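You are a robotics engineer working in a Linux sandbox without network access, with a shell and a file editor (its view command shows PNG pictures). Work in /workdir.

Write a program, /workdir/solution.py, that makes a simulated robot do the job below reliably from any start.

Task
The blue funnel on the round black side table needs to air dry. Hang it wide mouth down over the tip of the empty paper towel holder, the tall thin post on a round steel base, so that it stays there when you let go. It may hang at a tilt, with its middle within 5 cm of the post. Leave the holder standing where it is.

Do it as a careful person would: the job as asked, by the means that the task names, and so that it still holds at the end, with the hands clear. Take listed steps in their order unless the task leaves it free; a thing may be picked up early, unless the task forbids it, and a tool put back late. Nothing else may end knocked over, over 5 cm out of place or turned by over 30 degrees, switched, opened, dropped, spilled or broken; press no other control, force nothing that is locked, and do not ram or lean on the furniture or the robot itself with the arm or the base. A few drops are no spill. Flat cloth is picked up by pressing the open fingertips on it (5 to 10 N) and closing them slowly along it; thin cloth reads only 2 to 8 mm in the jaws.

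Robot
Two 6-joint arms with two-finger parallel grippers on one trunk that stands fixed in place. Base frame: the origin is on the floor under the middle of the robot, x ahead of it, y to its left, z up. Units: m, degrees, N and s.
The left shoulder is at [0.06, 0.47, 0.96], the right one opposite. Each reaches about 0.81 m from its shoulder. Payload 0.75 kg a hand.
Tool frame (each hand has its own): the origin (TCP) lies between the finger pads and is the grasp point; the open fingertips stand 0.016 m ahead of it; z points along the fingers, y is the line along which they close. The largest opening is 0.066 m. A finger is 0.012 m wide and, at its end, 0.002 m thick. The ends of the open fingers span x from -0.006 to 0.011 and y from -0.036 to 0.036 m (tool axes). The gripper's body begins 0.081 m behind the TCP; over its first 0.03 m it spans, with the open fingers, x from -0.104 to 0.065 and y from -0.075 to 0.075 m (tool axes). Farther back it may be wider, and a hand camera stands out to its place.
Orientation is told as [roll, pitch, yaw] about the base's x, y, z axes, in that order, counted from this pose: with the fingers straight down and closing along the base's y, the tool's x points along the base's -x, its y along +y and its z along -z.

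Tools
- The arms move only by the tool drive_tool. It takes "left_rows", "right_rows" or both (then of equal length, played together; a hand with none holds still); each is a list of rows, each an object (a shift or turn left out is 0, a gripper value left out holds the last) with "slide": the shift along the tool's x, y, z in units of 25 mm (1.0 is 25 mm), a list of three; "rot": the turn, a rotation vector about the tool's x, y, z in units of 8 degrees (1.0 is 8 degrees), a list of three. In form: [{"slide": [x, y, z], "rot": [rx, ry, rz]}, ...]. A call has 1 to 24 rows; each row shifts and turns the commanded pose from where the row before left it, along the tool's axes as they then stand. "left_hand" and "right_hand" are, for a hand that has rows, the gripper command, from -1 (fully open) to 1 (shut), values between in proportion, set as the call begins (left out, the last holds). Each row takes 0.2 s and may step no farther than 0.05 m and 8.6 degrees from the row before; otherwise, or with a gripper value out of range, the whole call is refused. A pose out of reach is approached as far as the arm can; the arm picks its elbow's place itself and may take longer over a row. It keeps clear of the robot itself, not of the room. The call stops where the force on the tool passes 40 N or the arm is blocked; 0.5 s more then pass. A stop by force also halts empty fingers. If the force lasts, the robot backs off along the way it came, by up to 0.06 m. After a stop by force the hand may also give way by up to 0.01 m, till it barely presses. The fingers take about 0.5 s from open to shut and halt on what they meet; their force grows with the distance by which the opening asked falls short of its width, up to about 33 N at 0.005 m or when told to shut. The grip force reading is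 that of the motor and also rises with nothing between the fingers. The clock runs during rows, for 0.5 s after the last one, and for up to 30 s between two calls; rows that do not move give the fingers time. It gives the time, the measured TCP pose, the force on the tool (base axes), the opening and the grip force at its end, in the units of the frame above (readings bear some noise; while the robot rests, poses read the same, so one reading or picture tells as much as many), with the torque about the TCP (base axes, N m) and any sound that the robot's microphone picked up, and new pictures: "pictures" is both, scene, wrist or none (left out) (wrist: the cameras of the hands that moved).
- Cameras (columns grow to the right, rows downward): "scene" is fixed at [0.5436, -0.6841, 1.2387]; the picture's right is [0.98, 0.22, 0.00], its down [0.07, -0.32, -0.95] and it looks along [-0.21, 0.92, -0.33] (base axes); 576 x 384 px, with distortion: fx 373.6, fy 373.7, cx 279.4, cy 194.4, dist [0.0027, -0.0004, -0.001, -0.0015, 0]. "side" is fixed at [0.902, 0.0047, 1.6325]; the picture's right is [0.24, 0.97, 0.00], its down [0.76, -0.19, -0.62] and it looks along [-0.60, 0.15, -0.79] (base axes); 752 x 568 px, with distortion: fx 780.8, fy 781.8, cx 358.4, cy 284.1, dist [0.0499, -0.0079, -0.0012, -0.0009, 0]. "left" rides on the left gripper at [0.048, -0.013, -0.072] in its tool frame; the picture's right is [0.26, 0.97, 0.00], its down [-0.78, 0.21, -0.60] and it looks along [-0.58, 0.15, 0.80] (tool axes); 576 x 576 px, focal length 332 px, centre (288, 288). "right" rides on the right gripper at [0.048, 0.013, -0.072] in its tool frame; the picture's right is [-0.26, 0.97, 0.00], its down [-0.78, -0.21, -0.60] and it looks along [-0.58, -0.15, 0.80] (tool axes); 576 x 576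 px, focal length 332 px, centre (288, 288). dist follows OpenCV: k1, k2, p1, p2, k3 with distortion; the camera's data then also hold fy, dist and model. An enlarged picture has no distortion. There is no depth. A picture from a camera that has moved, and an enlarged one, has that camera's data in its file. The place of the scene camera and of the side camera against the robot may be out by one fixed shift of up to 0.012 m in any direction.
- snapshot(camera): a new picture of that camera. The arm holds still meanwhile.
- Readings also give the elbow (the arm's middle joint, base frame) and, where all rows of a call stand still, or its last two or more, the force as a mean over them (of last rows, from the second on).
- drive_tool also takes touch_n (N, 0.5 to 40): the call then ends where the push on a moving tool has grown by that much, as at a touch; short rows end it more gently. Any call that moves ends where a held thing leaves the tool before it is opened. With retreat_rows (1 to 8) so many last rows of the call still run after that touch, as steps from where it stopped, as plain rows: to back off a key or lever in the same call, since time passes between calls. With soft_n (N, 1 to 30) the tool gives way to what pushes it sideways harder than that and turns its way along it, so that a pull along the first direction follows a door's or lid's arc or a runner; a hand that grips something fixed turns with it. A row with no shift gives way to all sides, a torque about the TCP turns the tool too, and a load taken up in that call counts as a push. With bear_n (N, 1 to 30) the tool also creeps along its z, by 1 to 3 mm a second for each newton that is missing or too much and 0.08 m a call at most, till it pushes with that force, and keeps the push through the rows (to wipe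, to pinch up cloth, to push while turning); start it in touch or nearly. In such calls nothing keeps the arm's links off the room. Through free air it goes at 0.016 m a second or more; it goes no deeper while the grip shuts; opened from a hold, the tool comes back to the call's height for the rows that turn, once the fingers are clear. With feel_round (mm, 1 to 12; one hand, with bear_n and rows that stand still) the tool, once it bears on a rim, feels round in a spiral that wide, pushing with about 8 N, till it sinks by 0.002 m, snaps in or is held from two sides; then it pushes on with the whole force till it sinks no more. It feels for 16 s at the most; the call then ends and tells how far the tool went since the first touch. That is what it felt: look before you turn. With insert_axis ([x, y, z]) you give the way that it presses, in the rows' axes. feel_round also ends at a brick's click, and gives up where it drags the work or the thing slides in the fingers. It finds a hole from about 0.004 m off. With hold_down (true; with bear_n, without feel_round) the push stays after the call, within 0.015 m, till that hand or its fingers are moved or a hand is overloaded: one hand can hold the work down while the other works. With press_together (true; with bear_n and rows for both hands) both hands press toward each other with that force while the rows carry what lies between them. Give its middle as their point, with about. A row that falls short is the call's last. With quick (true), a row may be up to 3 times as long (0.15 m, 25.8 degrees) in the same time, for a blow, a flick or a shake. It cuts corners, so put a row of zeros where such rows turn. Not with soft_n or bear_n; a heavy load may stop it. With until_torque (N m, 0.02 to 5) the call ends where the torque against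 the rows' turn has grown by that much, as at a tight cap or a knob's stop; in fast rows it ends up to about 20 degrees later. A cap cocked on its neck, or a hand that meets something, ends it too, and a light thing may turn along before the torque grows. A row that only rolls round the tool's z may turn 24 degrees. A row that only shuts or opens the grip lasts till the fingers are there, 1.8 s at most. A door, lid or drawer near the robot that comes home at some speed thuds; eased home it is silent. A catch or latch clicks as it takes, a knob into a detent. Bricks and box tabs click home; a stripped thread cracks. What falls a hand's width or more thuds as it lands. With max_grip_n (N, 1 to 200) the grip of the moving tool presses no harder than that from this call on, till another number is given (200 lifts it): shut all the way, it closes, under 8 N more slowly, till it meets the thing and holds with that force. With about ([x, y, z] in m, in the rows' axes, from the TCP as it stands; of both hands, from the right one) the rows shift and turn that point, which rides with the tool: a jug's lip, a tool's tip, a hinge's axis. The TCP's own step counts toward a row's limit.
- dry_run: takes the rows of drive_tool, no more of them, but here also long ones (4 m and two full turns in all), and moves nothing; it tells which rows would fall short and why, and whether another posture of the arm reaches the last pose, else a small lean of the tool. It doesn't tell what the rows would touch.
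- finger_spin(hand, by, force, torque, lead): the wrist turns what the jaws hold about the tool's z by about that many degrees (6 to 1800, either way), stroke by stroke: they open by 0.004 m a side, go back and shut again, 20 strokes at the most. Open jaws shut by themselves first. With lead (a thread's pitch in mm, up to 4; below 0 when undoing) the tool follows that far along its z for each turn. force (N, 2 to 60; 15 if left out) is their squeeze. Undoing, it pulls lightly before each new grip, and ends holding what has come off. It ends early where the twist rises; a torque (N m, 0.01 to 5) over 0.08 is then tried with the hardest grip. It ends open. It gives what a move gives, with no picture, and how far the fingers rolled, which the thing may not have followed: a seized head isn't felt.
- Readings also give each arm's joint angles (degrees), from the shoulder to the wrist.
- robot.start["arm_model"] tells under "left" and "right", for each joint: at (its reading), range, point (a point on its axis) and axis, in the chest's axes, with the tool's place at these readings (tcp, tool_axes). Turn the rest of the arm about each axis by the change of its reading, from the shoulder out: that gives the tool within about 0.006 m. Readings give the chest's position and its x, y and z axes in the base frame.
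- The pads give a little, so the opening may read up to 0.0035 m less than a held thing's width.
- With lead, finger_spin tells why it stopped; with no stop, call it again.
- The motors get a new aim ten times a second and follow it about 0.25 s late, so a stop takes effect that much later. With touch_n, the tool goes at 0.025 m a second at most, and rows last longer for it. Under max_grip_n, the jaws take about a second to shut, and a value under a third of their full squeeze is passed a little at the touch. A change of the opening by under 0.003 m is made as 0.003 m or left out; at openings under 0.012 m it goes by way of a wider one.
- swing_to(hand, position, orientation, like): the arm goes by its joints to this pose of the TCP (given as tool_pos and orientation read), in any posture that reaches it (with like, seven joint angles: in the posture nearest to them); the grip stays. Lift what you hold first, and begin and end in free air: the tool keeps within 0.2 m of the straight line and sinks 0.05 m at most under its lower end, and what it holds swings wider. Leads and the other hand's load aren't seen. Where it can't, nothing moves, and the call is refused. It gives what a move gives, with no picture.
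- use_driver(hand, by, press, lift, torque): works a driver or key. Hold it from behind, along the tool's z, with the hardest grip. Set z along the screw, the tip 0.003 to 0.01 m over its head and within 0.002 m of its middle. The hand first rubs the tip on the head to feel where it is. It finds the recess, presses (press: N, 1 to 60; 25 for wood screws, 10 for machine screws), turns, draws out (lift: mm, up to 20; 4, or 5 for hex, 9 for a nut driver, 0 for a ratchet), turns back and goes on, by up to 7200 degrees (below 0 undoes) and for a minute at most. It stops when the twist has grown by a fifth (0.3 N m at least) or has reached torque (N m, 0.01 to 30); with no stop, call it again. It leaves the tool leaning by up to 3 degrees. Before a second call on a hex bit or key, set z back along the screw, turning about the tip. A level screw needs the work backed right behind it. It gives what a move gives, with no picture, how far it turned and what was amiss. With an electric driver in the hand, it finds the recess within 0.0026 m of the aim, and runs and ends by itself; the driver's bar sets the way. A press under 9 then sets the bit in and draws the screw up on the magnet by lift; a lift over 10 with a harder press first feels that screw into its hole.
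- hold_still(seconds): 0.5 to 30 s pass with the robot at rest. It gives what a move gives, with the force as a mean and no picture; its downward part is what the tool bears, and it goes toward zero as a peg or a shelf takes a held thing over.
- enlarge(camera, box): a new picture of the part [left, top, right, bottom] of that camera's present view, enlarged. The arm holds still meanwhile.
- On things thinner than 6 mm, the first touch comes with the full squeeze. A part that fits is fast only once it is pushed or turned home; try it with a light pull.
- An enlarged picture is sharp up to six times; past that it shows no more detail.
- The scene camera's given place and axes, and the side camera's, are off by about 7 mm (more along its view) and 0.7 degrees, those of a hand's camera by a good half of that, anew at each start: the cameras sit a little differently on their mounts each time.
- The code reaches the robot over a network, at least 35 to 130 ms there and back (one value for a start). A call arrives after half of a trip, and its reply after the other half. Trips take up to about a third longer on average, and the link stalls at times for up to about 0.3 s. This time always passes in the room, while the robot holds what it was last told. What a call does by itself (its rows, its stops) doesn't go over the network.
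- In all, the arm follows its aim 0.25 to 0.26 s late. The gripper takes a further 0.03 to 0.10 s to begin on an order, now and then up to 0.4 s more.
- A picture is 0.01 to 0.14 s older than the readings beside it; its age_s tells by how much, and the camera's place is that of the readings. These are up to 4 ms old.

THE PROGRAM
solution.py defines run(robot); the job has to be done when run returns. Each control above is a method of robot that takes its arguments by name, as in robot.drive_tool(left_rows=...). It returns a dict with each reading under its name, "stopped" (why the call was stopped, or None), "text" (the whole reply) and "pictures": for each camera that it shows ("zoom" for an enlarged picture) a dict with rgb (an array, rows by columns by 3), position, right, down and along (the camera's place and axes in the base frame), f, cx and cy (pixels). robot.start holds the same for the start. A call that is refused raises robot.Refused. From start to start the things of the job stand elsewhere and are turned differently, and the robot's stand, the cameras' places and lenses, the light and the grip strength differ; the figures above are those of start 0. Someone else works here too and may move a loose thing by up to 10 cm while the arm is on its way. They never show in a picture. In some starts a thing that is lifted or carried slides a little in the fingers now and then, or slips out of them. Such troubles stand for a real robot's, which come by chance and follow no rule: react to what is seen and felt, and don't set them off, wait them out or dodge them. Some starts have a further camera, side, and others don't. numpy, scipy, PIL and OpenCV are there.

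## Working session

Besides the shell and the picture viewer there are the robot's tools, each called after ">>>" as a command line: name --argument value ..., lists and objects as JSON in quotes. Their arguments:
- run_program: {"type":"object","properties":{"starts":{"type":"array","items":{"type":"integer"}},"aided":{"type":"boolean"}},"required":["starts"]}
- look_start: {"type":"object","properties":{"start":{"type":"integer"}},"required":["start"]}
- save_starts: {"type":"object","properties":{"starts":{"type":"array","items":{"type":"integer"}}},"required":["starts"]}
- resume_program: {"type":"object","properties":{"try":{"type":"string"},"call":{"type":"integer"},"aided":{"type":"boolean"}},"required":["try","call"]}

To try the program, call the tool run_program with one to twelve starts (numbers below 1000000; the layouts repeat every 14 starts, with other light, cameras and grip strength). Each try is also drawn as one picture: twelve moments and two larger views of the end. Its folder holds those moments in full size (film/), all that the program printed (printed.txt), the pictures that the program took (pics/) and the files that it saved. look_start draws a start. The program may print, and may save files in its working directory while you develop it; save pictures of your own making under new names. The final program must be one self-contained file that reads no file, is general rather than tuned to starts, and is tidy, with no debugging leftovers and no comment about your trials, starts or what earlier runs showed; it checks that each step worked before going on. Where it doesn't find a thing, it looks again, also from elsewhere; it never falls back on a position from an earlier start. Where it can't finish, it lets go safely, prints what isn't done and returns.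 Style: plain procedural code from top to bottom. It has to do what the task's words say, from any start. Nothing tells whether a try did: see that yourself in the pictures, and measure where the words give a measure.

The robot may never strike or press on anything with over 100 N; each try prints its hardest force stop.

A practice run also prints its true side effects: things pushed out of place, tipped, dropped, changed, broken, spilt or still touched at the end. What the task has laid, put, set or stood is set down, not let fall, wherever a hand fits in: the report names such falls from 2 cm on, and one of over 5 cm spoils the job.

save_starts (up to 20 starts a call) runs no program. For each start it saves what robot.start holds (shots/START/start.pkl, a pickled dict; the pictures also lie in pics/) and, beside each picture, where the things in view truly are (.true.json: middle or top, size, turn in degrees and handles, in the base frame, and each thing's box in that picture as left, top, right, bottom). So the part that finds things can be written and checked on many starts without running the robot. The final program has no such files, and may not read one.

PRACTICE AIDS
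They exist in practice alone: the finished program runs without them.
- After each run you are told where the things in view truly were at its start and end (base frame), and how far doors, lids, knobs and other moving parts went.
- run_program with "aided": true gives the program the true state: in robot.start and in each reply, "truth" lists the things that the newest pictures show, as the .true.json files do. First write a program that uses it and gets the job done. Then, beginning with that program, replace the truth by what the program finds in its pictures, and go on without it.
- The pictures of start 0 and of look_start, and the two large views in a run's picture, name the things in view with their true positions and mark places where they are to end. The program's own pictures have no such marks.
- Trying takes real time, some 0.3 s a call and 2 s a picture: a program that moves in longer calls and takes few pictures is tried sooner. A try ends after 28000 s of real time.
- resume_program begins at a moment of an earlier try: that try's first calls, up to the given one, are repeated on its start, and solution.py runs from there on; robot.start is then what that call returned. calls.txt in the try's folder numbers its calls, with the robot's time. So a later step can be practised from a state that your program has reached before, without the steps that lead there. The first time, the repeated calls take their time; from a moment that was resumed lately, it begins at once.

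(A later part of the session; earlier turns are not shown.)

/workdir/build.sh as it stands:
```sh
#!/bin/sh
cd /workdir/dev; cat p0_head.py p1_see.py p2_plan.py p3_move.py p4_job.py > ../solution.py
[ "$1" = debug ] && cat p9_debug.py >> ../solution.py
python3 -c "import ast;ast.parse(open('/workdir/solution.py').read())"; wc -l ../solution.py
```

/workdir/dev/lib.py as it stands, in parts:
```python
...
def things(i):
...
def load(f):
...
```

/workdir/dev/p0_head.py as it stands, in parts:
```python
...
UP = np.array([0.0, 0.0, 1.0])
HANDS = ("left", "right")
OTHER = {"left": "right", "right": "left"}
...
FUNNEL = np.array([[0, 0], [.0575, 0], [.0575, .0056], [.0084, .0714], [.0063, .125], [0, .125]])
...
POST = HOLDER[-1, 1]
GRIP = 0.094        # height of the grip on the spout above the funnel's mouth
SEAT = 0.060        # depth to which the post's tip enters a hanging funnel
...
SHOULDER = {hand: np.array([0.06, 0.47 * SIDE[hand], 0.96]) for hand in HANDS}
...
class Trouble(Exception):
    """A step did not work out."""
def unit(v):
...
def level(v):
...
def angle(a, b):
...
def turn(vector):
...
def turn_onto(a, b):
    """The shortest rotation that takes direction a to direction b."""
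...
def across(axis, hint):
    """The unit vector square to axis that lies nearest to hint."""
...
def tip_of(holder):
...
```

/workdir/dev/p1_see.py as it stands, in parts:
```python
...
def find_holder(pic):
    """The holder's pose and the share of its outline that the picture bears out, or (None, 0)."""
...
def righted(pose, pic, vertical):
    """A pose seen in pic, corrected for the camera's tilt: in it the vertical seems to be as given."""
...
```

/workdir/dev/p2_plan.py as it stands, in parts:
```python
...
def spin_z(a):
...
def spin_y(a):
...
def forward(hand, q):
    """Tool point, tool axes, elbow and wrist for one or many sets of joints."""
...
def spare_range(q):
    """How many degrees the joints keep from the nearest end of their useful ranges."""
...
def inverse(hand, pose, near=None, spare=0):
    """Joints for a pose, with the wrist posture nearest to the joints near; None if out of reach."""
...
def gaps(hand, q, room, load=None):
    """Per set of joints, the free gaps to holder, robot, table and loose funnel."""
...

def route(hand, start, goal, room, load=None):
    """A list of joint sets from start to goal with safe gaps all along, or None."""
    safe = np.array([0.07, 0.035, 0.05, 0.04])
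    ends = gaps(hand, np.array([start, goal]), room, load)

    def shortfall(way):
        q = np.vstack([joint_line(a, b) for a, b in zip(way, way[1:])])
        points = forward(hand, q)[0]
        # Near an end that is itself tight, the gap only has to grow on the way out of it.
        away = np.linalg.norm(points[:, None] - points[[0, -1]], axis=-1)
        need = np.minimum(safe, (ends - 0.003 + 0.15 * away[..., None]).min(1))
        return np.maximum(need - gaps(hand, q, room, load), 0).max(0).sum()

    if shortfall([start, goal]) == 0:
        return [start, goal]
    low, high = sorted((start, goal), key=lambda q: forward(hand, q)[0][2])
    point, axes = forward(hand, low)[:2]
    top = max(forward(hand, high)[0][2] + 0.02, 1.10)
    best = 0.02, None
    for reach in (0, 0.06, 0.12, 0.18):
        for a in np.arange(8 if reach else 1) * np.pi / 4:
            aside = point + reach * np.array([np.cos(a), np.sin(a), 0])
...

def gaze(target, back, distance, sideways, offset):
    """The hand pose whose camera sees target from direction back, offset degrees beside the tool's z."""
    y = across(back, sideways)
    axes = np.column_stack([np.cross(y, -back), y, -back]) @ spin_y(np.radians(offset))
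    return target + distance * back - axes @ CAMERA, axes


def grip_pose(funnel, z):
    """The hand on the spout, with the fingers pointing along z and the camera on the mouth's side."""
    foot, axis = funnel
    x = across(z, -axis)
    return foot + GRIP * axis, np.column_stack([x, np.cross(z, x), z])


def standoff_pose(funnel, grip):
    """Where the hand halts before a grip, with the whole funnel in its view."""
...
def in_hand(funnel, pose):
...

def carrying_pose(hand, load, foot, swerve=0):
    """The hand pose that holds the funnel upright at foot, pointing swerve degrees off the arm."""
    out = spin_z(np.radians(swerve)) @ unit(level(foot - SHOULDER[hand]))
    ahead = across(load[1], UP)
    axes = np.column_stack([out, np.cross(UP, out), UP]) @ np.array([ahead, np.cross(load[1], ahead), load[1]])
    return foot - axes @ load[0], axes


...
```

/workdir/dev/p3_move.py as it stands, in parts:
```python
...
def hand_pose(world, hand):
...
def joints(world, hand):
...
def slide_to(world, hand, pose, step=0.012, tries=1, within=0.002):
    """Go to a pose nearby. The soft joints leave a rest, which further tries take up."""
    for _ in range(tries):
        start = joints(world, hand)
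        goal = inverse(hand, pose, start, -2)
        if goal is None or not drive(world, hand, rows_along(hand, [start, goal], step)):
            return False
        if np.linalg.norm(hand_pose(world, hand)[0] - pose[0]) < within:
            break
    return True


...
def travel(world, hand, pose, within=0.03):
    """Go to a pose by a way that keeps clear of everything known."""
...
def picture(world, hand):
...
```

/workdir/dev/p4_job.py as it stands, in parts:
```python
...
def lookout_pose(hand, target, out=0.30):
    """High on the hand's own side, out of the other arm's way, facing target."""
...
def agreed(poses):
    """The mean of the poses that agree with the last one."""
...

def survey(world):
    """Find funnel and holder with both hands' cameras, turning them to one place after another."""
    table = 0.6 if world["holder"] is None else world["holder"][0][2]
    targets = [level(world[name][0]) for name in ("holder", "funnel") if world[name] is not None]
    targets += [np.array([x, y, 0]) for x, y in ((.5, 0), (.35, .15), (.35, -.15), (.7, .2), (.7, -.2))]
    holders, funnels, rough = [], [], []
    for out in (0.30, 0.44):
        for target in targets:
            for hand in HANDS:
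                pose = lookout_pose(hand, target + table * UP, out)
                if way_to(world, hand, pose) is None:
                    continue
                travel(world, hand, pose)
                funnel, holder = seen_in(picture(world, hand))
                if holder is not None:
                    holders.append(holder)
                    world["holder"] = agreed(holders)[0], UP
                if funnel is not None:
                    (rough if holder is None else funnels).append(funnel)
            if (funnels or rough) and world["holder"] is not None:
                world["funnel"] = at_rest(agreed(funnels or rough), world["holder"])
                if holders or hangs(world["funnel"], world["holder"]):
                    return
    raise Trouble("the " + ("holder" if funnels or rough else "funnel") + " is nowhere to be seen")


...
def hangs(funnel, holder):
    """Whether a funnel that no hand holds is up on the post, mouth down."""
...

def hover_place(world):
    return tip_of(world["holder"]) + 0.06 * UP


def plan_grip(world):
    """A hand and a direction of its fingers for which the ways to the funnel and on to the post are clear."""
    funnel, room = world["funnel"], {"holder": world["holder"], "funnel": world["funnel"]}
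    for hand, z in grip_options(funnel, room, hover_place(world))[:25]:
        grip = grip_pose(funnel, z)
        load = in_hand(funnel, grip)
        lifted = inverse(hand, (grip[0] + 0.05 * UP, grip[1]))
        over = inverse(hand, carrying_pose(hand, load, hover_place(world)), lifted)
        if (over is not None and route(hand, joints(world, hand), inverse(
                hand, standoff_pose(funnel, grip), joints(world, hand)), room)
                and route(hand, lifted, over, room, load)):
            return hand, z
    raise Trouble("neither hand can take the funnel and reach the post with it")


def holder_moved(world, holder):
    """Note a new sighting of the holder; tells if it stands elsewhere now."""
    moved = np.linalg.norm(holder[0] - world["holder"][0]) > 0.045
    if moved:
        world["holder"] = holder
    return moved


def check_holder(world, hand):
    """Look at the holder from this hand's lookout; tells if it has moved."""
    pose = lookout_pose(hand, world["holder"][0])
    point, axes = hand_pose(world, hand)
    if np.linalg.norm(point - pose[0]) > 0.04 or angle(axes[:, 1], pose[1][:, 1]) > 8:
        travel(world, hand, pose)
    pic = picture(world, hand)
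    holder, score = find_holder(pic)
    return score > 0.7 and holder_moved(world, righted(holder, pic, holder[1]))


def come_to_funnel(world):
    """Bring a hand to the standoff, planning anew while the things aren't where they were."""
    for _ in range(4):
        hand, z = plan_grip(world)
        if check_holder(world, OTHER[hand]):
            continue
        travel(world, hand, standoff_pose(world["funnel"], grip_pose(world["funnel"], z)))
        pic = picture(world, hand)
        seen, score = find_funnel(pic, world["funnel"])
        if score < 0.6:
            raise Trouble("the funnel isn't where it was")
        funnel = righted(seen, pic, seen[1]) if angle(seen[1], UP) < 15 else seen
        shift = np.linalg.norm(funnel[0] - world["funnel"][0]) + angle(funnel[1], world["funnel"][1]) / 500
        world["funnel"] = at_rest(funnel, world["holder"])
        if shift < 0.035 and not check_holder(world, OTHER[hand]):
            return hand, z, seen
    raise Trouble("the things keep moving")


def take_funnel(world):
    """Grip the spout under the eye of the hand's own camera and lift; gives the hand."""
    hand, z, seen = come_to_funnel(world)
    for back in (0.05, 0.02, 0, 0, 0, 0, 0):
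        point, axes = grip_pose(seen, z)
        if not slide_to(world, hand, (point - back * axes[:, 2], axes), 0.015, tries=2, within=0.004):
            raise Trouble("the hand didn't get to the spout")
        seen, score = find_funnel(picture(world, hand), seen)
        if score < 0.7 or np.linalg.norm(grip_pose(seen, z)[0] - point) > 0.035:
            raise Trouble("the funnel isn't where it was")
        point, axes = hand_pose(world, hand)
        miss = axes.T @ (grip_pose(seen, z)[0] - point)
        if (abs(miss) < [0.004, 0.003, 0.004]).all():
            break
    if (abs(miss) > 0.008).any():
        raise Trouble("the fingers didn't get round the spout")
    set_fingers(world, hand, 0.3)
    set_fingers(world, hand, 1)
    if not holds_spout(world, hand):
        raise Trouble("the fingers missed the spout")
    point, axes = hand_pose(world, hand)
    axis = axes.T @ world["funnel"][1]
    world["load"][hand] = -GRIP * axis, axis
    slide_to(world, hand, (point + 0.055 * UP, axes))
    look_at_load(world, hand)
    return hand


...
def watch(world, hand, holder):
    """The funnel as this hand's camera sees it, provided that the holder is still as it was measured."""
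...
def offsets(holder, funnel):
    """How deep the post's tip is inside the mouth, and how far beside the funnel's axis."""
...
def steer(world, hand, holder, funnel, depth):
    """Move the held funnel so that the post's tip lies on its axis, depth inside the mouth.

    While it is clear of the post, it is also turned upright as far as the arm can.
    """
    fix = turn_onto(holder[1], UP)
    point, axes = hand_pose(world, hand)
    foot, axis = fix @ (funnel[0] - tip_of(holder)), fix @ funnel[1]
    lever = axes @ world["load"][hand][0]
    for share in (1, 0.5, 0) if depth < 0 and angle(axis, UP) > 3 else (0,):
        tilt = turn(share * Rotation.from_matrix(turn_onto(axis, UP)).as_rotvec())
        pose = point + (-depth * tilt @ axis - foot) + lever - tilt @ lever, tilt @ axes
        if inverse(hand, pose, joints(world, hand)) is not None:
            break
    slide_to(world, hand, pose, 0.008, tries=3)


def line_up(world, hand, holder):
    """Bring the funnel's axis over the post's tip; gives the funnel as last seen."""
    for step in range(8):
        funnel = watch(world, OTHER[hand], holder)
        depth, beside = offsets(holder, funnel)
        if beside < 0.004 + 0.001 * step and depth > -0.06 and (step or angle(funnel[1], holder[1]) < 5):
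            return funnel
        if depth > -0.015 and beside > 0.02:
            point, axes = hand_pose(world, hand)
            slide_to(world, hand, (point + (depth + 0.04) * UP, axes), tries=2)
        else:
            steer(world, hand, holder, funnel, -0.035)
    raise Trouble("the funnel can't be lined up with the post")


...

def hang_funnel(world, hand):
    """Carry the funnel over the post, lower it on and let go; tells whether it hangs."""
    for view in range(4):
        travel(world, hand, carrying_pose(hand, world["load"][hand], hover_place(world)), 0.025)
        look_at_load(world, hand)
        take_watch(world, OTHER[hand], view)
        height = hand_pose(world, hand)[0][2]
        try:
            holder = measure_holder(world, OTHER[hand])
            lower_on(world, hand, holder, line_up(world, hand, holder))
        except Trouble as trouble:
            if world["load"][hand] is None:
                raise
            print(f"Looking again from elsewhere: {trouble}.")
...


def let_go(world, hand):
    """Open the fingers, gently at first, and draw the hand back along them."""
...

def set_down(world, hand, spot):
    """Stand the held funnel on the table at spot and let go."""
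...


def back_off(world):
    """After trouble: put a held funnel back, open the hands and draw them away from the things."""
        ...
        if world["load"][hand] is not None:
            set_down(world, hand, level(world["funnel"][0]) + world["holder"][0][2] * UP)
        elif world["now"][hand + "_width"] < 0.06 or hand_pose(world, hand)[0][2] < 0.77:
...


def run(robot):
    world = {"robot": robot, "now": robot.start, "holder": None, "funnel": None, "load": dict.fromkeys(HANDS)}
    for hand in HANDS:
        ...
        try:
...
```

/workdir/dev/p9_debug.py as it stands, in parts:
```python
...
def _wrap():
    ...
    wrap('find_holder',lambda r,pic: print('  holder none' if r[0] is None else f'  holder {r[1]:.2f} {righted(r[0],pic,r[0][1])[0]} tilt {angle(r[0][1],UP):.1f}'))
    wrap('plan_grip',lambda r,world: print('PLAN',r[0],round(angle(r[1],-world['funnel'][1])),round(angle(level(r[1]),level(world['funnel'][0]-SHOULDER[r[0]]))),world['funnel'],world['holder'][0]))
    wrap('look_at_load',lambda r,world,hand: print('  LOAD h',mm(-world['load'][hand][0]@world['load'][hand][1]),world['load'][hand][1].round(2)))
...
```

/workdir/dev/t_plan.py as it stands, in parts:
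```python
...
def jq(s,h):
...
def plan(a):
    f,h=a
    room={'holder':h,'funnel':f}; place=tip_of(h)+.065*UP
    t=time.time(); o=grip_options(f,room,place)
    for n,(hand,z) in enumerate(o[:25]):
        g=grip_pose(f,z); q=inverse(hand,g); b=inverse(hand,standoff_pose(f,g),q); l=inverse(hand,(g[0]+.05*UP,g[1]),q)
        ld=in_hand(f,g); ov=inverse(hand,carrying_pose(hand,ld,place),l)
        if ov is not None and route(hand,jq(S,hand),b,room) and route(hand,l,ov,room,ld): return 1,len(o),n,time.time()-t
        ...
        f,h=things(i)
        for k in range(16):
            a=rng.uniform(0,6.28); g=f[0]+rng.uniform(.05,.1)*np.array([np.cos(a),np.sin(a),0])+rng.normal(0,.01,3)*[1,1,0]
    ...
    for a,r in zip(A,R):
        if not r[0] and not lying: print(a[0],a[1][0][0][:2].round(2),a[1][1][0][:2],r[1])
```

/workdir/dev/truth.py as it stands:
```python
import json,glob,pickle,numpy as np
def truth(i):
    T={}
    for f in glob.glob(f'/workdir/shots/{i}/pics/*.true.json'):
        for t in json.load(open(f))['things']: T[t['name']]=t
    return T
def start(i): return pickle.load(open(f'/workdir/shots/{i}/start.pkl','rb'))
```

View /workdir/runs/009_start17/film.png

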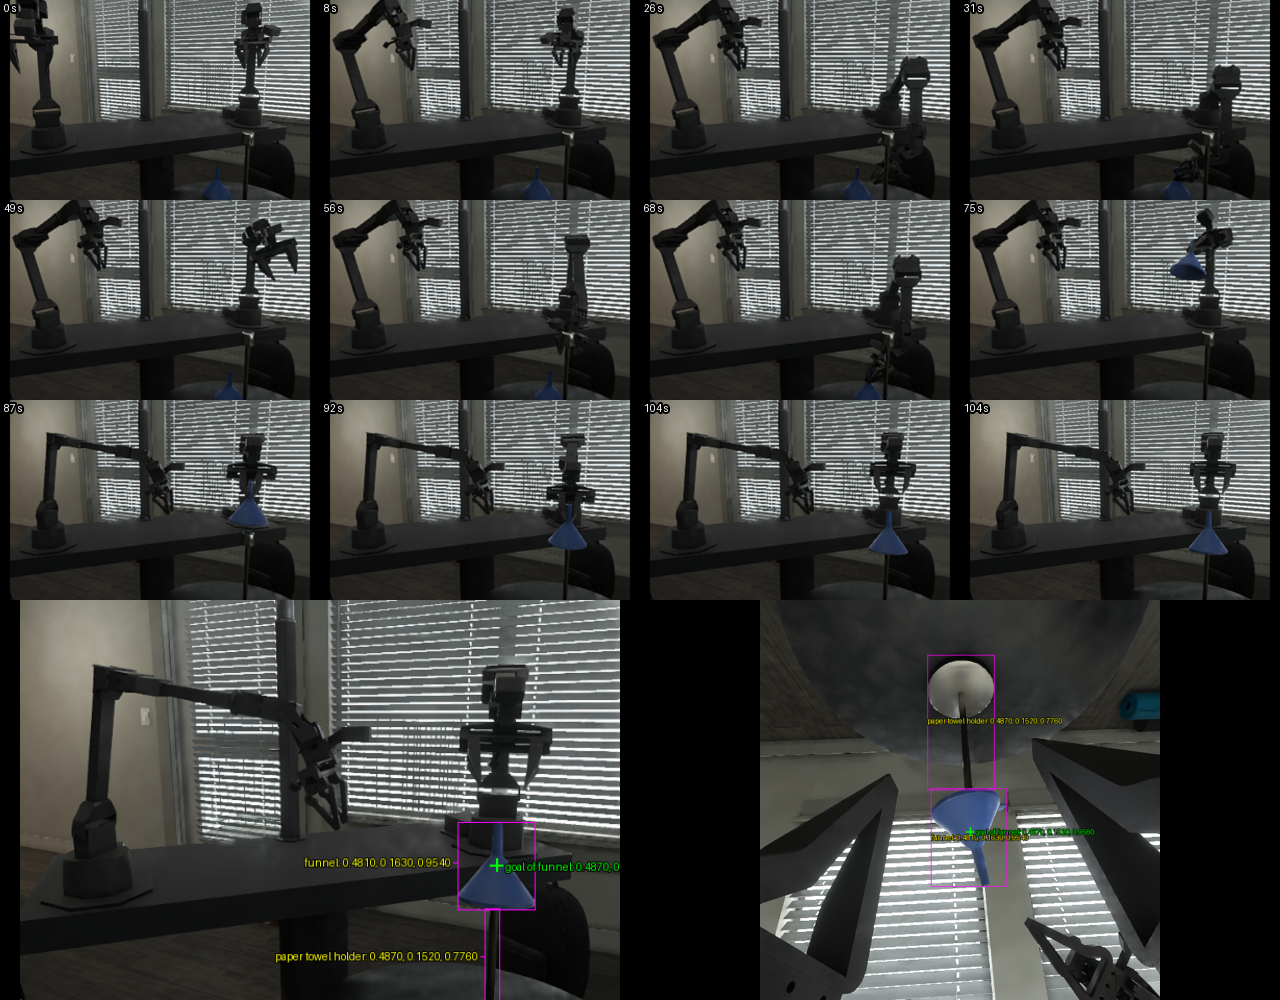

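```bash
cd /workdir/dev; grep -h -m1 WATCH ../runs/009_*/log.txt | cut -c1-50 | tr '\n' ' '; python3 - <<'E'
s=open('p2_plan.py').read()
a=s.index('def carrying_pose')
s=s[:a]+'''def carrying_pose(hand, load, place, gap, lean, swerve):
    """The hand pose that holds the funnel mouth down, gap above place, with its axis through place.

    The spout leans toward the shoulder by lean degrees; the fingers point swerve degrees off the arm.
    """
    heading = np.arctan2(*(place - SHOULDER[hand])[1::-1]) + np.radians(swerve)
    frame = spin_z(heading) @ spin_y(-np.radians(lean))
    ahead = across(load[1], UP)
    axes = frame @ np.array([ahead, np.cross(load[1], ahead), load[1]])
    foot = place + (gap + FUNNEL[1, 0] * abs(np.tan(np.radians(lean)))) * frame[:, 2]
    return foot - axes @ load[0], axes


def strain(q):
    """A cost for joints that are near the ends of their ranges, or hold the wrist so straight that it wobbles."""
    return max(12 - spare_range(q).min(), 0) / 4 + np.maximum(18 - np.degrees(abs(q[..., 4])), 0).sum() / 15


def crowding(hand, q, room):
    """A cost for an arm that comes near the things; infinite if it is too near."""
    holder, own, table, _ = gaps(hand, q, room).min(0)
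    if holder < 0.02 or own < 0.012 or table < -0.012:
        return np.inf
    return max(0.09 - holder, 0) * 60 + max(0.05 - own, 0) * 80 + max(0.005 - table, 0) * 100


def best_hold(hand, load, room, place, gap):
    """The cost and the hand pose of the easiest way to hold the funnel gap above place; the pose may be None."""
    best = np.inf, None
    for swerve in (0, 30, -30, 60, -60):
        for lean in (0, 10, -10, 20, -20):
            cost = abs(swerve) / 30 + abs(lean) / 10
            pose = carrying_pose(hand, load, place, gap, lean, swerve)
            q = inverse(hand, pose, spare=1) if cost < best[0] else None
            if q is not None:
                cost += strain(q) + (crowding(hand, q, room) if gap < HOVER else 0)
                best = min(best, (cost, pose), key=lambda hold: hold[0])
    return best


def grip_options(funnel, room, place, gap):
    """Ways (hand, fingers' direction, later pose) to take the funnel and hold it gap above place, the best first."""
    options = []
    for hand in HANDS:
        out = across(funnel[1], unit(level(funnel[0] - SHOULDER[hand])) if funnel[1][2] > 0.7 else -UP)
        for slant in range(15, 100, 5):
            ahead = np.sin(np.radians(slant)) * out - np.cos(np.radians(slant)) * funnel[1]
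            hold_cost, hold = best_hold(hand, in_hand(funnel, grip_pose(funnel, ahead)), room, place, gap)
            for swerve in (0, 15, -15, 30, -30, 45, -45, 60, -60, 80, -80, 100, -100) if hold else ():
                grip = grip_pose(funnel, turn(np.radians(swerve) * funnel[1]) @ ahead)
                q = inverse(hand, grip)
                if q is None:
                    continue
                before = inverse(hand, standoff_pose(funnel, grip), q)
                lifted = inverse(hand, (grip[0] + 0.05 * UP, grip[1]), q)
                if before is None or lifted is None:
                    continue
                cost = hold_cost + strain(q) + crowding(hand, np.array([q, before, lifted]), room)
                if cost < np.inf:
                    options.append((cost + abs(swerve) / 30 + abs(slant - 50) / 40, hand, grip[1][:, 2], hold))
    return [option[1:] for option in sorted(options, key=lambda option: option[0])]

'''
open('p2_plan.py','w').write(s)
s=open('p0_head.py').read()
s=s.replace("GRIP = 0.094 ","GRIP = 0.092 ").replace("BLUE = ","HOVER = 0.060       # height over the post's tip to which the funnel's mouth is carried\nBLUE = ")
open('p0_head.py','w').write(s)
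s=open('t_plan.py').read()
s=s.replace("place=tip_of(h)+.065*UP","place=tip_of(h)").replace("grip_options(f,room,place)","grip_options(f,room,place,HOVER)").replace("(hand,z) in","(hand,z,hold) in").replace("carrying_pose(hand,ld,place)","hold").replace(">.135",">.09").replace("range(16)","range(30)")
s=s.replace("h[0][:2],r[1])","h[0][:2],r[1])").replace("a[1][1][0][:2],r[1])","a[1][1][0][:2],r[1],[round(np.linalg.norm(level(a[1][0][0]-SHOULDER[h])),3) for h in HANDS],round(np.linalg.norm(a[1][0][0]-a[1][1][0]),3))")
open('t_plan.py','w').write(s)
E
export OMP_NUM_THREADS=1 OPENBLAS_NUM_THREADS=1; time python3 t_plan.py; python3 t_plan.py lying
```

```text
WATCH depth,beside [-73.3  13.6] tilt 5.3 rel [-17 WATCH depth,beside [-29.8  28.1] tilt 5.6 rel [-17 WATCH depth,beside [-70.1  12.5] tilt 3.9 rel [  8 WATCH depth,beside [-68.   13.9] tilt 4.6 rel [  4 WATCH depth,beside [-63.2  47.2] tilt 5.6 rel [-27 WATCH depth,beside [-64.5   3.1] tilt 2.2 rel [ -2 WATCH depth,beside [-67.4  21.9] tilt 4.8 rel [ 17 WATCH depth,beside [-71.1   4.8] tilt 2.1 rel [ -6 WATCH depth,beside [-69.4  19.3] tilt 5.5 rel [-22 WATCH depth,beside [-64.4   9.8] tilt 2.7 rel [  4 WATCH depth,beside [-77.8  27.9] tilt 5.1 rel [-15 420 [  0.9571 100.1429   0.1643   0.2506] [  1.     178.      12.       1.2286]
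3 [0.19 0.11] [0.487 0.152] 10 [np.float64(0.382), np.float64(0.594)] 0.302
3 [0.15 0.16] [0.487 0.152] 0 [np.float64(0.319), np.float64(0.64)] 0.336
3 [0.19 0.14] [0.487 0.152] 9 [np.float64(0.358), np.float64(0.619)] 0.3
3 [0.19 0.13] [0.487 0.152] 13 [np.float64(0.368), np.float64(0.612)] 0.294
3 [0.19 0.23] [0.487 0.152] 8 [np.float64(0.273), np.float64(0.708)] 0.311
3 [0.18 0.19] [0.487 0.152] 6 [np.float64(0.301), np.float64(0.672)] 0.313
3 [0.16 0.19] [0.487 0.152] 1 [np.float64(0.293), np.float64(0.67)] 0.332
11 [ 0.69 -0.14] [0.532 0.082] 0 [np.float64(0.874), np.float64(0.707)] 0.271
11 [ 0.68 -0.11] [0.532 0.082] 0 [np.float64(0.847), np.float64(0.719)] 0.24
11 [ 0.68 -0.14] [0.532 0.082] 0 [np.float64(0.865), np.float64(0.702)] 0.262
12 [ 0.71 -0.2 ] [0.461 0.1  ] 0 [np.float64(0.928), np.float64(0.703)] 0.384
12 [ 0.68 -0.12] [0.461 0.1  ] 0 [np.float64(0.853), np.float64(0.712)] 0.308
12 [ 0.72 -0.26] [0.461 0.1  ] 0 [np.float64(0.987), np.float64(0.695)] 0.446
12 [ 0.71 -0.16] [0.461 0.1  ] 0 [np.float64(0.904), np.float64(0.718)] 0.359
12 [ 0.69 -0.16] [0.461 0.1  ] 0 [np.float64(0.895), np.float64(0.703)] 0.351
12 [ 0.72 -0.21] [0.461 0.1  ] 0 [np.float64(0.948), np.float64(0.71)] 0.405
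12 [ 0.7  -0.17] [0.461 0.1  ] 0 [np.float64(0.903), np.float64(0.703)] 0.358
12 [ 0.7  -0.17] [0.461 0.1  ] 0 [np.float64(0.906), np.float64(0.702)] 0.362
420 [0.4286 9.4476 0.4595 0.2451] [ 1.     35.     21.      1.7755]
real	0m57.800s
user	1m43.936s
sys	0m0.129s
```

```bash
cd /workdir/dev; cat > t7.py <<'E'
from lib import *
from multiprocessing import Pool
def any_grip(a):
    f,h=a; room={'holder':h,'funnel':f}; res=[0,0,0,0]
    for hand in HANDS:
        out=across(f[1],-UP)
        for slant in range(15,100,5):
            ahead=np.sin(np.radians(slant))*out-np.cos(np.radians(slant))*f[1]
            for sw in (0,15,-15,30,-30,45,-45,60,-60):
                p,R=grip_pose(f,turn(np.radians(sw)*f[1])@ahead)
                for flip in (0,1):
                    RR=R*[-1,-1,1] if flip else R
                    q=inverse(hand,(p,RR))
                    if q is None or crowding(hand,q,room)==np.inf: continue
                    res[2*flip]=1
                    if inverse(hand,standoff_pose(f,(p,RR)),q) is not None: res[2*flip+1]=1
    return res+[max(res[0],res[2]),min(np.linalg.norm(level(f[0]+GRIP*f[1]-SHOULDER[h])) for h in HANDS)<.616]
if __name__=='__main__':
    rng=np.random.default_rng(0); A=[]
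    for i in range(14):
        f,h=things(i)
        for k in range(15):
            a=rng.uniform(0,6.28); g=f[0]+rng.uniform(.0,.1)*np.array([np.cos(a),np.sin(a),0])
            b=rng.uniform(0,6.28); ax=np.array([.927*np.cos(b),.927*np.sin(b),-.375]); g=g+[0,0,.0533]-.04*level(ax)
            A.append(((g,ax),h))
    print(np.mean(Pool(2).map(any_grip,A),0))
E
export OMP_NUM_THREADS=1 OPENBLAS_NUM_THREADS=1; python3 t7.py
```

```text
[0.7667 0.7667 0.7667 0.7667 0.7714 0.9   ]
```

```bash
cd /workdir/dev; cat > t8.py <<'E'
from t_plan import *
import collections
def why(a):
    f,h=a; room={'holder':h,'funnel':f}; o=grip_options(f,room,tip_of(h),HOVER)
    if not o:
        for hand in HANDS:
            out=across(f[1],-UP)
            for slant in range(15,100,5):
                ahead=np.sin(np.radians(slant))*out-np.cos(np.radians(slant))*f[1]
                for sw in (0,15,-15,30,-30,45,-45,60,-60):
                    g=grip_pose(f,turn(np.radians(sw)*f[1])@ahead); q=inverse(hand,g)
                    if q is not None and crowding(hand,q,room)<np.inf:
                        b=inverse(hand,standoff_pose(f,g),q); l=inverse(hand,(g[0]+.05*UP,g[1]),q)
                        return 'no hold' if best_hold(hand,in_hand(f,g),room,tip_of(h),HOVER)[1] is None else 'no before' if b is None else 'no lift' if l is None else 'crowd'
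        return 'no grip'
    r=set()
    for hand,z,hold in o[:25]:
        g=grip_pose(f,z); q=inverse(hand,g); b=inverse(hand,standoff_pose(f,g),q); l=inverse(hand,(g[0]+.05*UP,g[1]),q)
        ld=in_hand(f,g); ov=inverse(hand,hold,l)
        a,c=bool(route(hand,jq(S,hand),b,room)),bool(route(hand,l,ov,room,ld))
        if a and c: return 'ok'
        r.add((a,c))
    return str(sorted(r))
if __name__=='__main__':
    rng=np.random.default_rng(0); A=[]
    for i in range(14):
        f,h=things(i)
        for k in range(15):
            a=rng.uniform(0,6.28); g=f[0]+rng.uniform(.0,.1)*np.array([np.cos(a),np.sin(a),0])
            b=rng.uniform(0,6.28); ax=np.array([.927*np.cos(b),.927*np.sin(b),-.375]); g=g+[0,0,.0533]-.04*level(ax)
            A.append(((g,ax),h))
    print(collections.Counter(Pool(2).map(why,A)))
E
export OMP_NUM_THREADS=1 OPENBLAS_NUM_THREADS=1; python3 t8.py
```

```text
Counter({'ok': 107, 'no grip': 49, '[(True, False)]': 39, 'crowd': 8, 'no hold': 7})
```

```bash
cd /workdir/dev; python3 - <<'E'
s=open('p2_plan.py').read()
a=s.index('    if shortfall([start, goal]) == 0:'); b=s.index('def gaze')
s=s[:a]+'''    # Straight if that is clear; else up from the lower end, more or less aside, and then across.
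    best = shortfall([start, goal]), [start, (start + goal) / 2, goal]
    low, high = sorted((start, goal), key=lambda q: forward(hand, q)[0][2])
    point, axes = forward(hand, low)[:2]
    top = max(forward(hand, high)[0][2] + 0.02, 1.10)
    for reach in (0, 0.06, 0.12, 0.18):
        for a in np.arange(8 if reach else 1) * np.pi / 4:
            if best[0] == 0:
                return best[1]
            aside = level(point) + reach * spin_z(a)[:, 0]
            turned = spin_z(heading(hand, aside) - heading(hand, point)) @ axes
            column = [low]
            for z in (point[2] + 0.02, (point[2] + top) / 2, top):
                q = inverse(hand, (aside + z * UP, turned), column[-1])
                if q is not None:
                    column.append(q)
                    way = column + [high] if low is start else [high] + column[::-1]
                    best = min(best, (shortfall(way), way), key=lambda tried: tried[0])
    # Failing that, bend the best of these ways at random.
    chance = np.random.default_rng(0)
    for _ in range(300):
        way, at = list(best[1]), chance.integers(1, len(best[1]) - 1)
        way[at] = way[at] + chance.normal(0, 0.15, 6)
        if best[0] > 0.002 and spare_range(way[at]) > 2:
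            best = min(best, (shortfall(way), way), key=lambda tried: tried[0])
    return best[1] if best[0] < 0.02 else None


'''+s[b:]
s=s.replace('''def route(''','''def heading(hand, point):
    return np.arctan2(*(point - SHOULDER[hand])[1::-1])


def route(''')
s=s.replace('''    heading = np.arctan2(*(place - SHOULDER[hand])[1::-1]) + np.radians(swerve)
    frame = spin_z(heading) @''','''    frame = spin_z(heading(hand, place) + np.radians(swerve)) @''')
open('p2_plan.py','w').write(s)
E
export OMP_NUM_THREADS=1 OPENBLAS_NUM_THREADS=1; time python3 t8.py; python3 t_plan.py | head -8
```

```text
Counter({'ok': 146, 'no grip': 49, 'crowd': 8, 'no hold': 7})
420 [  0.9714 100.1429   0.       0.2201] [  1.     178.       0.       0.4061]
3 [0.15 0.16] [0.487 0.152] 0 [np.float64(0.319), np.float64(0.64)] 0.336
11 [ 0.69 -0.14] [0.532 0.082] 0 [np.float64(0.874), np.float64(0.707)] 0.271
11 [ 0.68 -0.11] [0.532 0.082] 0 [np.float64(0.847), np.float64(0.719)] 0.24
11 [ 0.68 -0.14] [0.532 0.082] 0 [np.float64(0.865), np.float64(0.702)] 0.262
12 [ 0.71 -0.2 ] [0.461 0.1  ] 0 [np.float64(0.928), np.float64(0.703)] 0.384
12 [ 0.68 -0.12] [0.461 0.1  ] 0 [np.float64(0.853), np.float64(0.712)] 0.308
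12 [ 0.72 -0.26] [0.461 0.1  ] 0 [np.float64(0.987), np.float64(0.695)] 0.446
real	0m20.629s
user	0m39.739s
sys	0m0.081s
```

```bash
cd /workdir/dev; python3 - <<'E'
s=open('p2_plan.py').read()
a=s.index('def grip_pose')
s=s[:a]+'''def grip_pose(funnel, z, height):
    """The hand on the spout, with the fingers pointing along z and the camera on the mouth's side."""
    foot, axis = funnel
    x = across(z, -axis)
    return foot + height * axis, np.column_stack([x, np.cross(z, x), z])


def standoff_pose(funnel, grip):
    """Where the hand halts before a grip, with the whole funnel in its view."""
    back = unit(0.5 * UP - grip[1][:, 2])
    return gaze(funnel[0] + 0.04 * funnel[1], back, 0.24, grip[1][:, 1], 18)


def in_hand(funnel, pose):
    return pose[1].T @ (funnel[0] - pose[0]), pose[1].T @ funnel[1]


def carrying_pose(hand, load, tip, depth, lean, swerve):
    """The hand pose that holds the funnel mouth down, with tip on its axis and depth inside it.

    The spout leans toward the shoulder by lean degrees; the fingers point swerve degrees off the arm.
    """
    frame = spin_z(heading(hand, tip) + np.radians(swerve)) @ spin_y(-np.radians(lean))
    ahead = across(load[1], UP)
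    axes = frame @ np.array([ahead, np.cross(load[1], ahead), load[1]])
    return tip - depth * frame[:, 2] - axes @ load[0], axes


def strain(q):
    """A cost for joints near the ends of their ranges, and for a wrist so straight that it wobbles."""
    if q is None:
        return np.inf
    return max(12 - spare_range(q), 0) / 4 + max(18 - np.degrees(abs(q[4])), 0) / 20


def hover_pose(hand, load, tip):
    """The easiest pose from which to lower the funnel on to tip, and its cost; None if there is none."""
    best = None, np.inf
    for swerve in (0, 30, -30, 60, -60):
        for lean in (0, 10, -10, 20, -20):
            cost = abs(swerve) / 30 + abs(lean) / 8
            if cost < best[1]:
                poses = [carrying_pose(hand, load, tip, depth, lean, swerve) for depth in (-HOVER, SEAT)]
                cost += sum(strain(inverse(hand, pose, spare=1)) for pose in poses)
                best = min(best, (poses[0], cost), key=lambda tried: tried[1])
    return best


def grip_options(funnel, room, height, spare):
    """Ways (hand, fingers' direction) to take the spout at this height and reach the post, the best first."""
    options = []
    for hand in HANDS:
        out = across(funnel[1], unit(level(funnel[0] - SHOULDER[hand])) if funnel[1][2] > 0.7 else -UP)
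        for slant in range(15, 100, 5):
            ahead = np.sin(np.radians(slant)) * out - np.cos(np.radians(slant)) * funnel[1]
            load = in_hand(funnel, grip_pose(funnel, ahead, height))
            hover, later = hover_pose(hand, load, tip_of(room["holder"]))
            for swerve in (0, 15, -15, 30, -30, 45, -45, 60, -60, 80, -80, 100, -100) if hover else ():
                grip = grip_pose(funnel, turn(np.radians(swerve) * funnel[1]) @ ahead, height)
                q = inverse(hand, grip, spare=spare)
                if q is None:
                    continue
                before = inverse(hand, standoff_pose(funnel, grip), q)
                lifted = inverse(hand, (grip[0] + LIFT * UP, grip[1]), q)
                if before is None or lifted is None:
                    continue
                holder, own, table, _ = gaps(hand, np.array([q, before, lifted]), room).min(0)
                if holder > 0.02 and own > 0.012 and table > -0.012:
                    crowding = max(0.09 - holder, 0) * 60 + max(0.05 - own, 0) * 80 + max(0.005 - table, 0) * 100
                    cost = later + strain(q) + crowding + abs(swerve) / 30 + abs(slant - 50) / 40
                    options.append((cost, hand, grip[1][:, 2]))
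    return [option[1:] for option in sorted(options, key=lambda option: option[0])]

'''
open('p2_plan.py','w').write(s)
s=open('p0_head.py').read()
s=s.replace("HOVER = ","LIFT = 0.055        # how far the funnel is first lifted straight up\nHOVER = ")
open('p0_head.py','w').write(s)

s=open('p3_move.py').read()
s=s.replace("inverse(hand, pose, start, -2)","inverse(hand, pose, start, -4)")
open('p3_move.py','w').write(s)

s=open('p4_job.py').read()
a=s.index('def hover_place'); b=s.index('def come_to_funnel')
s=s[:a]+'''def plan_grip(world):
    """A hand, its fingers' direction and a height on the spout, with clear ways there and on to the post.

    A funnel at the very end of the arm's reach is taken higher up.
    """
    funnel, room = world["funnel"], {"holder": world["holder"], "funnel": world["funnel"]}
    for height, spare in ((GRIP, 1), (GRIP + 0.012, 1), (GRIP + 0.022, -4)):
        for hand, z in grip_options(funnel, room, height, spare)[:12]:
            grip = grip_pose(funnel, z, height)
            load, start = in_hand(funnel, grip), joints(world, hand)
            before = inverse(hand, standoff_pose(funnel, grip), start)
            lifted = inverse(hand, (grip[0] + LIFT * UP, grip[1]), before)
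            over = inverse(hand, hover_pose(hand, load, tip_of(world["holder"]))[0], lifted)
            if route(hand, start, before, room) and route(hand, lifted, over, room, load):
                return hand, z, height
    raise Trouble("neither hand can take the funnel and reach the post with it")


def check_holder(world, hand):
    """Look at the holder from this hand's lookout; tells if it has moved."""
    pose = lookout_pose(hand, world["holder"][0])
    point, axes = hand_pose(world, hand)
    if np.linalg.norm(point - pose[0]) > 0.04 or angle(axes[:, 1], pose[1][:, 1]) > 8:
        travel(world, hand, pose)
    pic = picture(world, hand)
    holder, score = find_holder(pic)
    return score > 0.7 and note_holder(world, hand, righted(holder, pic, holder[1]))


'''+s[b:]
s=s.replace('''def survey(world):''','''def note_holder(world, hand, holder):
    """Take the holder to stand at the mean of each hand's last sighting; tells if it has moved.

    The two arms err differently, so a sighting is compared with the same hand's if there is one.
    """
    sightings = world["sightings"]
    earlier, tolerance = (sightings[hand], 0.03) if hand in sightings else (sightings.get(OTHER[hand]), 0.08)
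    moved = earlier is not None and np.linalg.norm(level(holder[0] - earlier)) > tolerance
    if moved:
        sightings.clear()
    sightings[hand] = holder[0]
    world["holder"] = np.mean(list(sightings.values()), 0), UP
    return moved


def survey(world):''')
s=s.replace('''    holders, funnels, rough = [], [], []
''','''    funnels, rough, holder_seen = [], [], False
''').replace('''                    holders.append(holder)
                    world["holder"] = agreed(holders)[0], UP
''','''                    holder_seen = True
                    note_holder(world, hand, holder)
''').replace("if holders or hangs(","if holder_seen or hangs(")
s=s.replace('''        hand, z = plan_grip(world)
''','''        hand, z, height = plan_grip(world)
''').replace('grip_pose(world["funnel"], z)))','grip_pose(world["funnel"], z, height)))').replace("return hand, z, seen","return hand, z, height, seen").replace("hand, z, seen = come","hand, z, height, seen = come").replace("grip_pose(seen, z)","grip_pose(seen, z, height)")
s=s.replace('''    world["load"][hand] = -GRIP * axis, axis
    slide_to(world, hand, (point + 0.055 * UP, axes))
''','''    world["load"][hand] = -height * axis, axis
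    world["taken from"] = point - height * world["funnel"][1], axes
    slide_to(world, hand, (point + LIFT * UP, axes))
''')
s=s.replace("    holder_moved(world, righted(holder, pic, holder[1]))\n","    note_holder(world, hand, righted(holder, pic, holder[1]))\n")
a=s.index('    for share in (1, 0.5, 0)'); b=s.index('def line_up')
s=s[:a]+'''    options = []
    for share in (0, 0.5, 1) if depth < 0 and angle(axis, UP) > 3 else (0,):
        tilt = turn(share * Rotation.from_matrix(turn_onto(axis, UP)).as_rotvec())
        pose = point + (-depth * tilt @ axis - foot) + lever - tilt @ lever, tilt @ axes
        options.append((strain(inverse(hand, pose, joints(world, hand))) + angle(tilt @ axis, UP) / 8, pose))
    slide_to(world, hand, min(options, key=lambda option: option[0])[1], 0.008, tries=3)


'''+s[b:]
s=s.replace("it is also turned upright as far as the arm can.","it is also turned upright as far as the arm easily can.")
s=s.replace('''        travel(world, hand, carrying_pose(hand, world["load"][hand], hover_place(world)), 0.025)
''','''        hover = hover_pose(hand, world["load"][hand], tip_of(world["holder"]))[0]
        if hover is None:
            raise Trouble("the post is out of reach with this grip")
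        travel(world, hand, hover, 0.025)
''')
a=s.index('    depth, beside = offsets(holder, funnel)\n    for goal'); b=s.index('def hang_funnel')
s=s[:a]+'''    seat = SEAT - 0.011 * np.linalg.norm(np.cross(funnel[1], holder[1]))
    depth, beside = offsets(holder, funnel)
    for goal in (0.01, 0.038, seat - 0.004, seat - 0.003, seat - 0.003, seat - 0.003):
        steer(world, hand, holder, funnel, min(goal, seat - 1.3 * min(beside, 0.03)))
        funnel = watch(world, OTHER[hand], holder)
        depth, beside = offsets(holder, funnel)
        if depth > seat - 0.008 and beside < 0.006:
            return
    if depth < seat - 0.016 or beside > 0.012:
        raise Trouble("the funnel didn't go down on the post")


'''+s[b:]
a=s.index('def set_down'); b=s.index('def back_off')
s=s[:a]+'''def put_back(world, hand):
    """Set the held funnel down where it was taken from, and let go."""
    foot, axes = world["taken from"]
    point = foot - axes @ world["load"][hand][0] + 0.003 * UP
    travel(world, hand, (point + LIFT * UP, axes))
    slide_to(world, hand, (point, axes), 0.008, tries=2, within=0.004)
    let_go(world, hand)


'''+s[b:]
s=s.replace('''set_down(world, hand, level(world["funnel"][0]) + world["holder"][0][2] * UP)''','put_back(world, hand)')
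s=s.replace('''"holder": None, "funnel": None, "load": dict.fromkeys(HANDS)}''','''"load": dict.fromkeys(HANDS),
             "holder": None, "funnel": None, "sightings": {}}''')
open('p4_job.py','w').write(s)
s=open('p9_debug.py').read()
s=s.replace("world['funnel'],world['holder'][0]))","r[2],world['funnel'],world['holder'][0]))")
open('p9_debug.py','w').write(s)
E
cd .. && ./build.sh debug && python3 -c "import solution"
```

```text
1083 ../solution.py
```

>>> run_program --starts '[40,41,42,43,44,45,46,47,48,49,50,51]'

```text
start 40: the program ran to its end; ended at 60 s after 55 calls; force stops 0; side effects: none; picture: runs/010_start40/film.png
truly, at the start (base frame, m): funnel middle [0.618, -0.214, 0.662], turned 168.0 degrees; paper towel holder middle [0.461, 0.1, 0.776], turned -156.0 degrees
truly, at the end (base frame, m): funnel middle [0.451, 0.097, 0.956], turned -161.0 degrees; paper towel holder middle [0.461, 0.1, 0.776], turned -156.0 degrees
Done: the funnel hangs on the post.

start 41: the program ran to its end; ended at 65 s after 63 calls; force stops 0; side effects: none; picture: runs/010_start41/film.png
truly, at the start (base frame, m): funnel middle [0.599, -0.24, 0.662], turned 73.0 degrees; paper towel holder middle [0.425, 0.024, 0.776], turned 102.0 degrees
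truly, at the end (base frame, m): funnel middle [0.424, 0.033, 0.956], turned 99.0 degrees; paper towel holder middle [0.425, 0.024, 0.776], turned 102.0 degrees
Done: the funnel hangs on the post.

start 42: the program ran to its end; ended at 62 s after 53 calls; force stops 0; side effects: none; picture: runs/010_start42/film.png
truly, at the start (base frame, m): funnel middle [0.357, -0.023, 0.662], turned -159.0 degrees; paper towel holder middle [0.625, 0.167, 0.776], turned -107.0 degrees
truly, at the end (base frame, m): funnel middle [0.617, 0.16, 0.955], turned -131.0 degrees; paper towel holder middle [0.625, 0.167, 0.776], turned -107.0 degrees
Done: the funnel hangs on the post.

start 43: the program ran to its end; ended at 76 s after 63 calls; force stops 0; side effects: none; picture: runs/010_start43/film.png
truly, at the start (base frame, m): funnel middle [0.376, -0.079, 0.662], turned -97.0 degrees; paper towel holder middle [0.539, 0.143, 0.776], turned -71.0 degrees
truly, at the end (base frame, m): funnel middle [0.54, 0.133, 0.956], turned -75.0 degrees; paper towel holder middle [0.539, 0.143, 0.776], turned -71.0 degrees
Trouble: the funnel isn't where it was. | Done: the funnel hangs on the post.

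start 44: the program ran to its end; ended at 69 s after 53 calls; force stops 0; side effects: none; picture: runs/010_start44/film.png
truly, at the start (base frame, m): funnel middle [0.309, 0.195, 0.662], turned -143.0 degrees; paper towel holder middle [0.55, 0.071, 0.776], turned 59.0 degrees
truly, at the end (base frame, m): funnel middle [0.549, 0.06, 0.955], turned -88.0 degrees; paper towel holder middle [0.55, 0.071, 0.776], turned 59.0 degrees
Done: the funnel hangs on the post.

start 45: the program ran to its end; ended at 75 s after 65 calls; force stops 0; side effects: none; picture: runs/010_start45/film.png
truly, at the start (base frame, m): funnel middle [0.263, 0.192, 0.662], turned 33.0 degrees; paper towel holder middle [0.487, 0.152, 0.776], turned -156.0 degrees
truly, at the end (base frame, m): funnel middle [0.48, 0.16, 0.955], turned 130.0 degrees; paper towel holder middle [0.487, 0.152, 0.776], turned -156.0 degrees
Looking again from elsewhere: the free hand's camera doesn't make out the funnel. | Done: the funnel hangs on the post.

start 46: the program ran to its end; ended at 103 s after 91 calls; force stops 0; side effects: none; picture: runs/010_start46/film.png
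truly, at the start (base frame, m): funnel middle [0.398, 0.186, 0.662], turned 112.0 degrees; paper towel holder middle [0.565, 0.012, 0.776], turned 38.0 degrees
truly, at the end (base frame, m): funnel middle [0.565, 0.022, 0.956], turned 87.0 degrees; paper towel holder middle [0.565, 0.012, 0.776], turned 38.0 degrees
Trouble: the funnel isn't where it was. | Trouble: the funnel slipped out of the fingers. | Done: the funnel hangs on the post.

start 47: the program ran to its end; ended at 51 s after 49 calls; force stops 0; side effects: none; picture: runs/010_start47/film.png
truly, at the start (base frame, m): funnel middle [0.368, 0.067, 0.662], turned 132.0 degrees; paper towel holder middle [0.599, -0.026, 0.776], turned 88.0 degrees
truly, at the end (base frame, m): funnel middle [0.589, -0.018, 0.954], turned 140.0 degrees; paper towel holder middle [0.599, -0.026, 0.776], turned 88.0 degrees
Done: the funnel hangs on the post.

start 48: the program ran to its end; ended at 60 s after 49 calls; force stops 0; side effects: none; picture: runs/010_start48/film.png
truly, at the start (base frame, m): funnel middle [0.41, -0.19, 0.662], turned 1.0 degrees; paper towel holder middle [0.338, 0.002, 0.776], turned 149.0 degrees
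truly, at the end (base frame, m): funnel middle [0.347, 0.005, 0.956], turned 22.0 degrees; paper towel holder middle [0.338, 0.002, 0.776], turned 149.0 degrees
Done: the funnel hangs on the post.

start 49: the program ran to its end; ended at 167 s after 96 calls; force stops 0; side effects: none; picture: runs/010_start49/film.png
truly, at the start (base frame, m): funnel middle [0.311, 0.21, 0.662], turned 93.0 degrees; paper towel holder middle [0.487, -0.056, 0.776], turned -151.0 degrees
truly, at the end (base frame, m): funnel middle [0.311, 0.21, 0.662], turned 93.0 degrees; paper towel holder middle [0.487, -0.056, 0.776], turned -151.0 degrees; round side table middle [0.484, 0.131, 0.3], turned -45.0 degrees
Trouble: the funnel isn't where it was. | Trouble: the funnel isn't where it was. | Trouble: the funnel isn't where it was. | Trouble: the funnel isn't where it was. | Trouble: the funnel isn't where it was. | Trouble: the funnel isn't where it was. | Trouble: the funnel isn't where it was. | Not done: the funnel does not hang on the post.

start 50: the program ran to its end; ended at 59 s after 53 calls; force stops 0; side effects: none; picture: runs/010_start50/film.png
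truly, at the start (base frame, m): funnel middle [0.364, 0.073, 0.662], turned -148.0 degrees; paper towel holder middle [0.699, 0.1, 0.776], turned -161.0 degrees
truly, at the end (base frame, m): funnel middle [0.692, 0.093, 0.956], turned -127.0 degrees; paper towel holder middle [0.699, 0.1, 0.776], turned -161.0 degrees
Done: the funnel hangs on the post.

start 51: the program ran to its end; ended at 53 s after 51 calls; force stops 0; side effects: none; picture: runs/010_start51/film.png
truly, at the start (base frame, m): funnel middle [0.559, -0.21, 0.662], turned 31.0 degrees; paper towel holder middle [0.546, 0.003, 0.776], turned 8.0 degrees
truly, at the end (base frame, m): funnel middle [0.552, 0.01, 0.956], turned 47.0 degrees; paper towel holder middle [0.546, 0.003, 0.776], turned 8.0 degrees
Done: the funnel hangs on the post.
```

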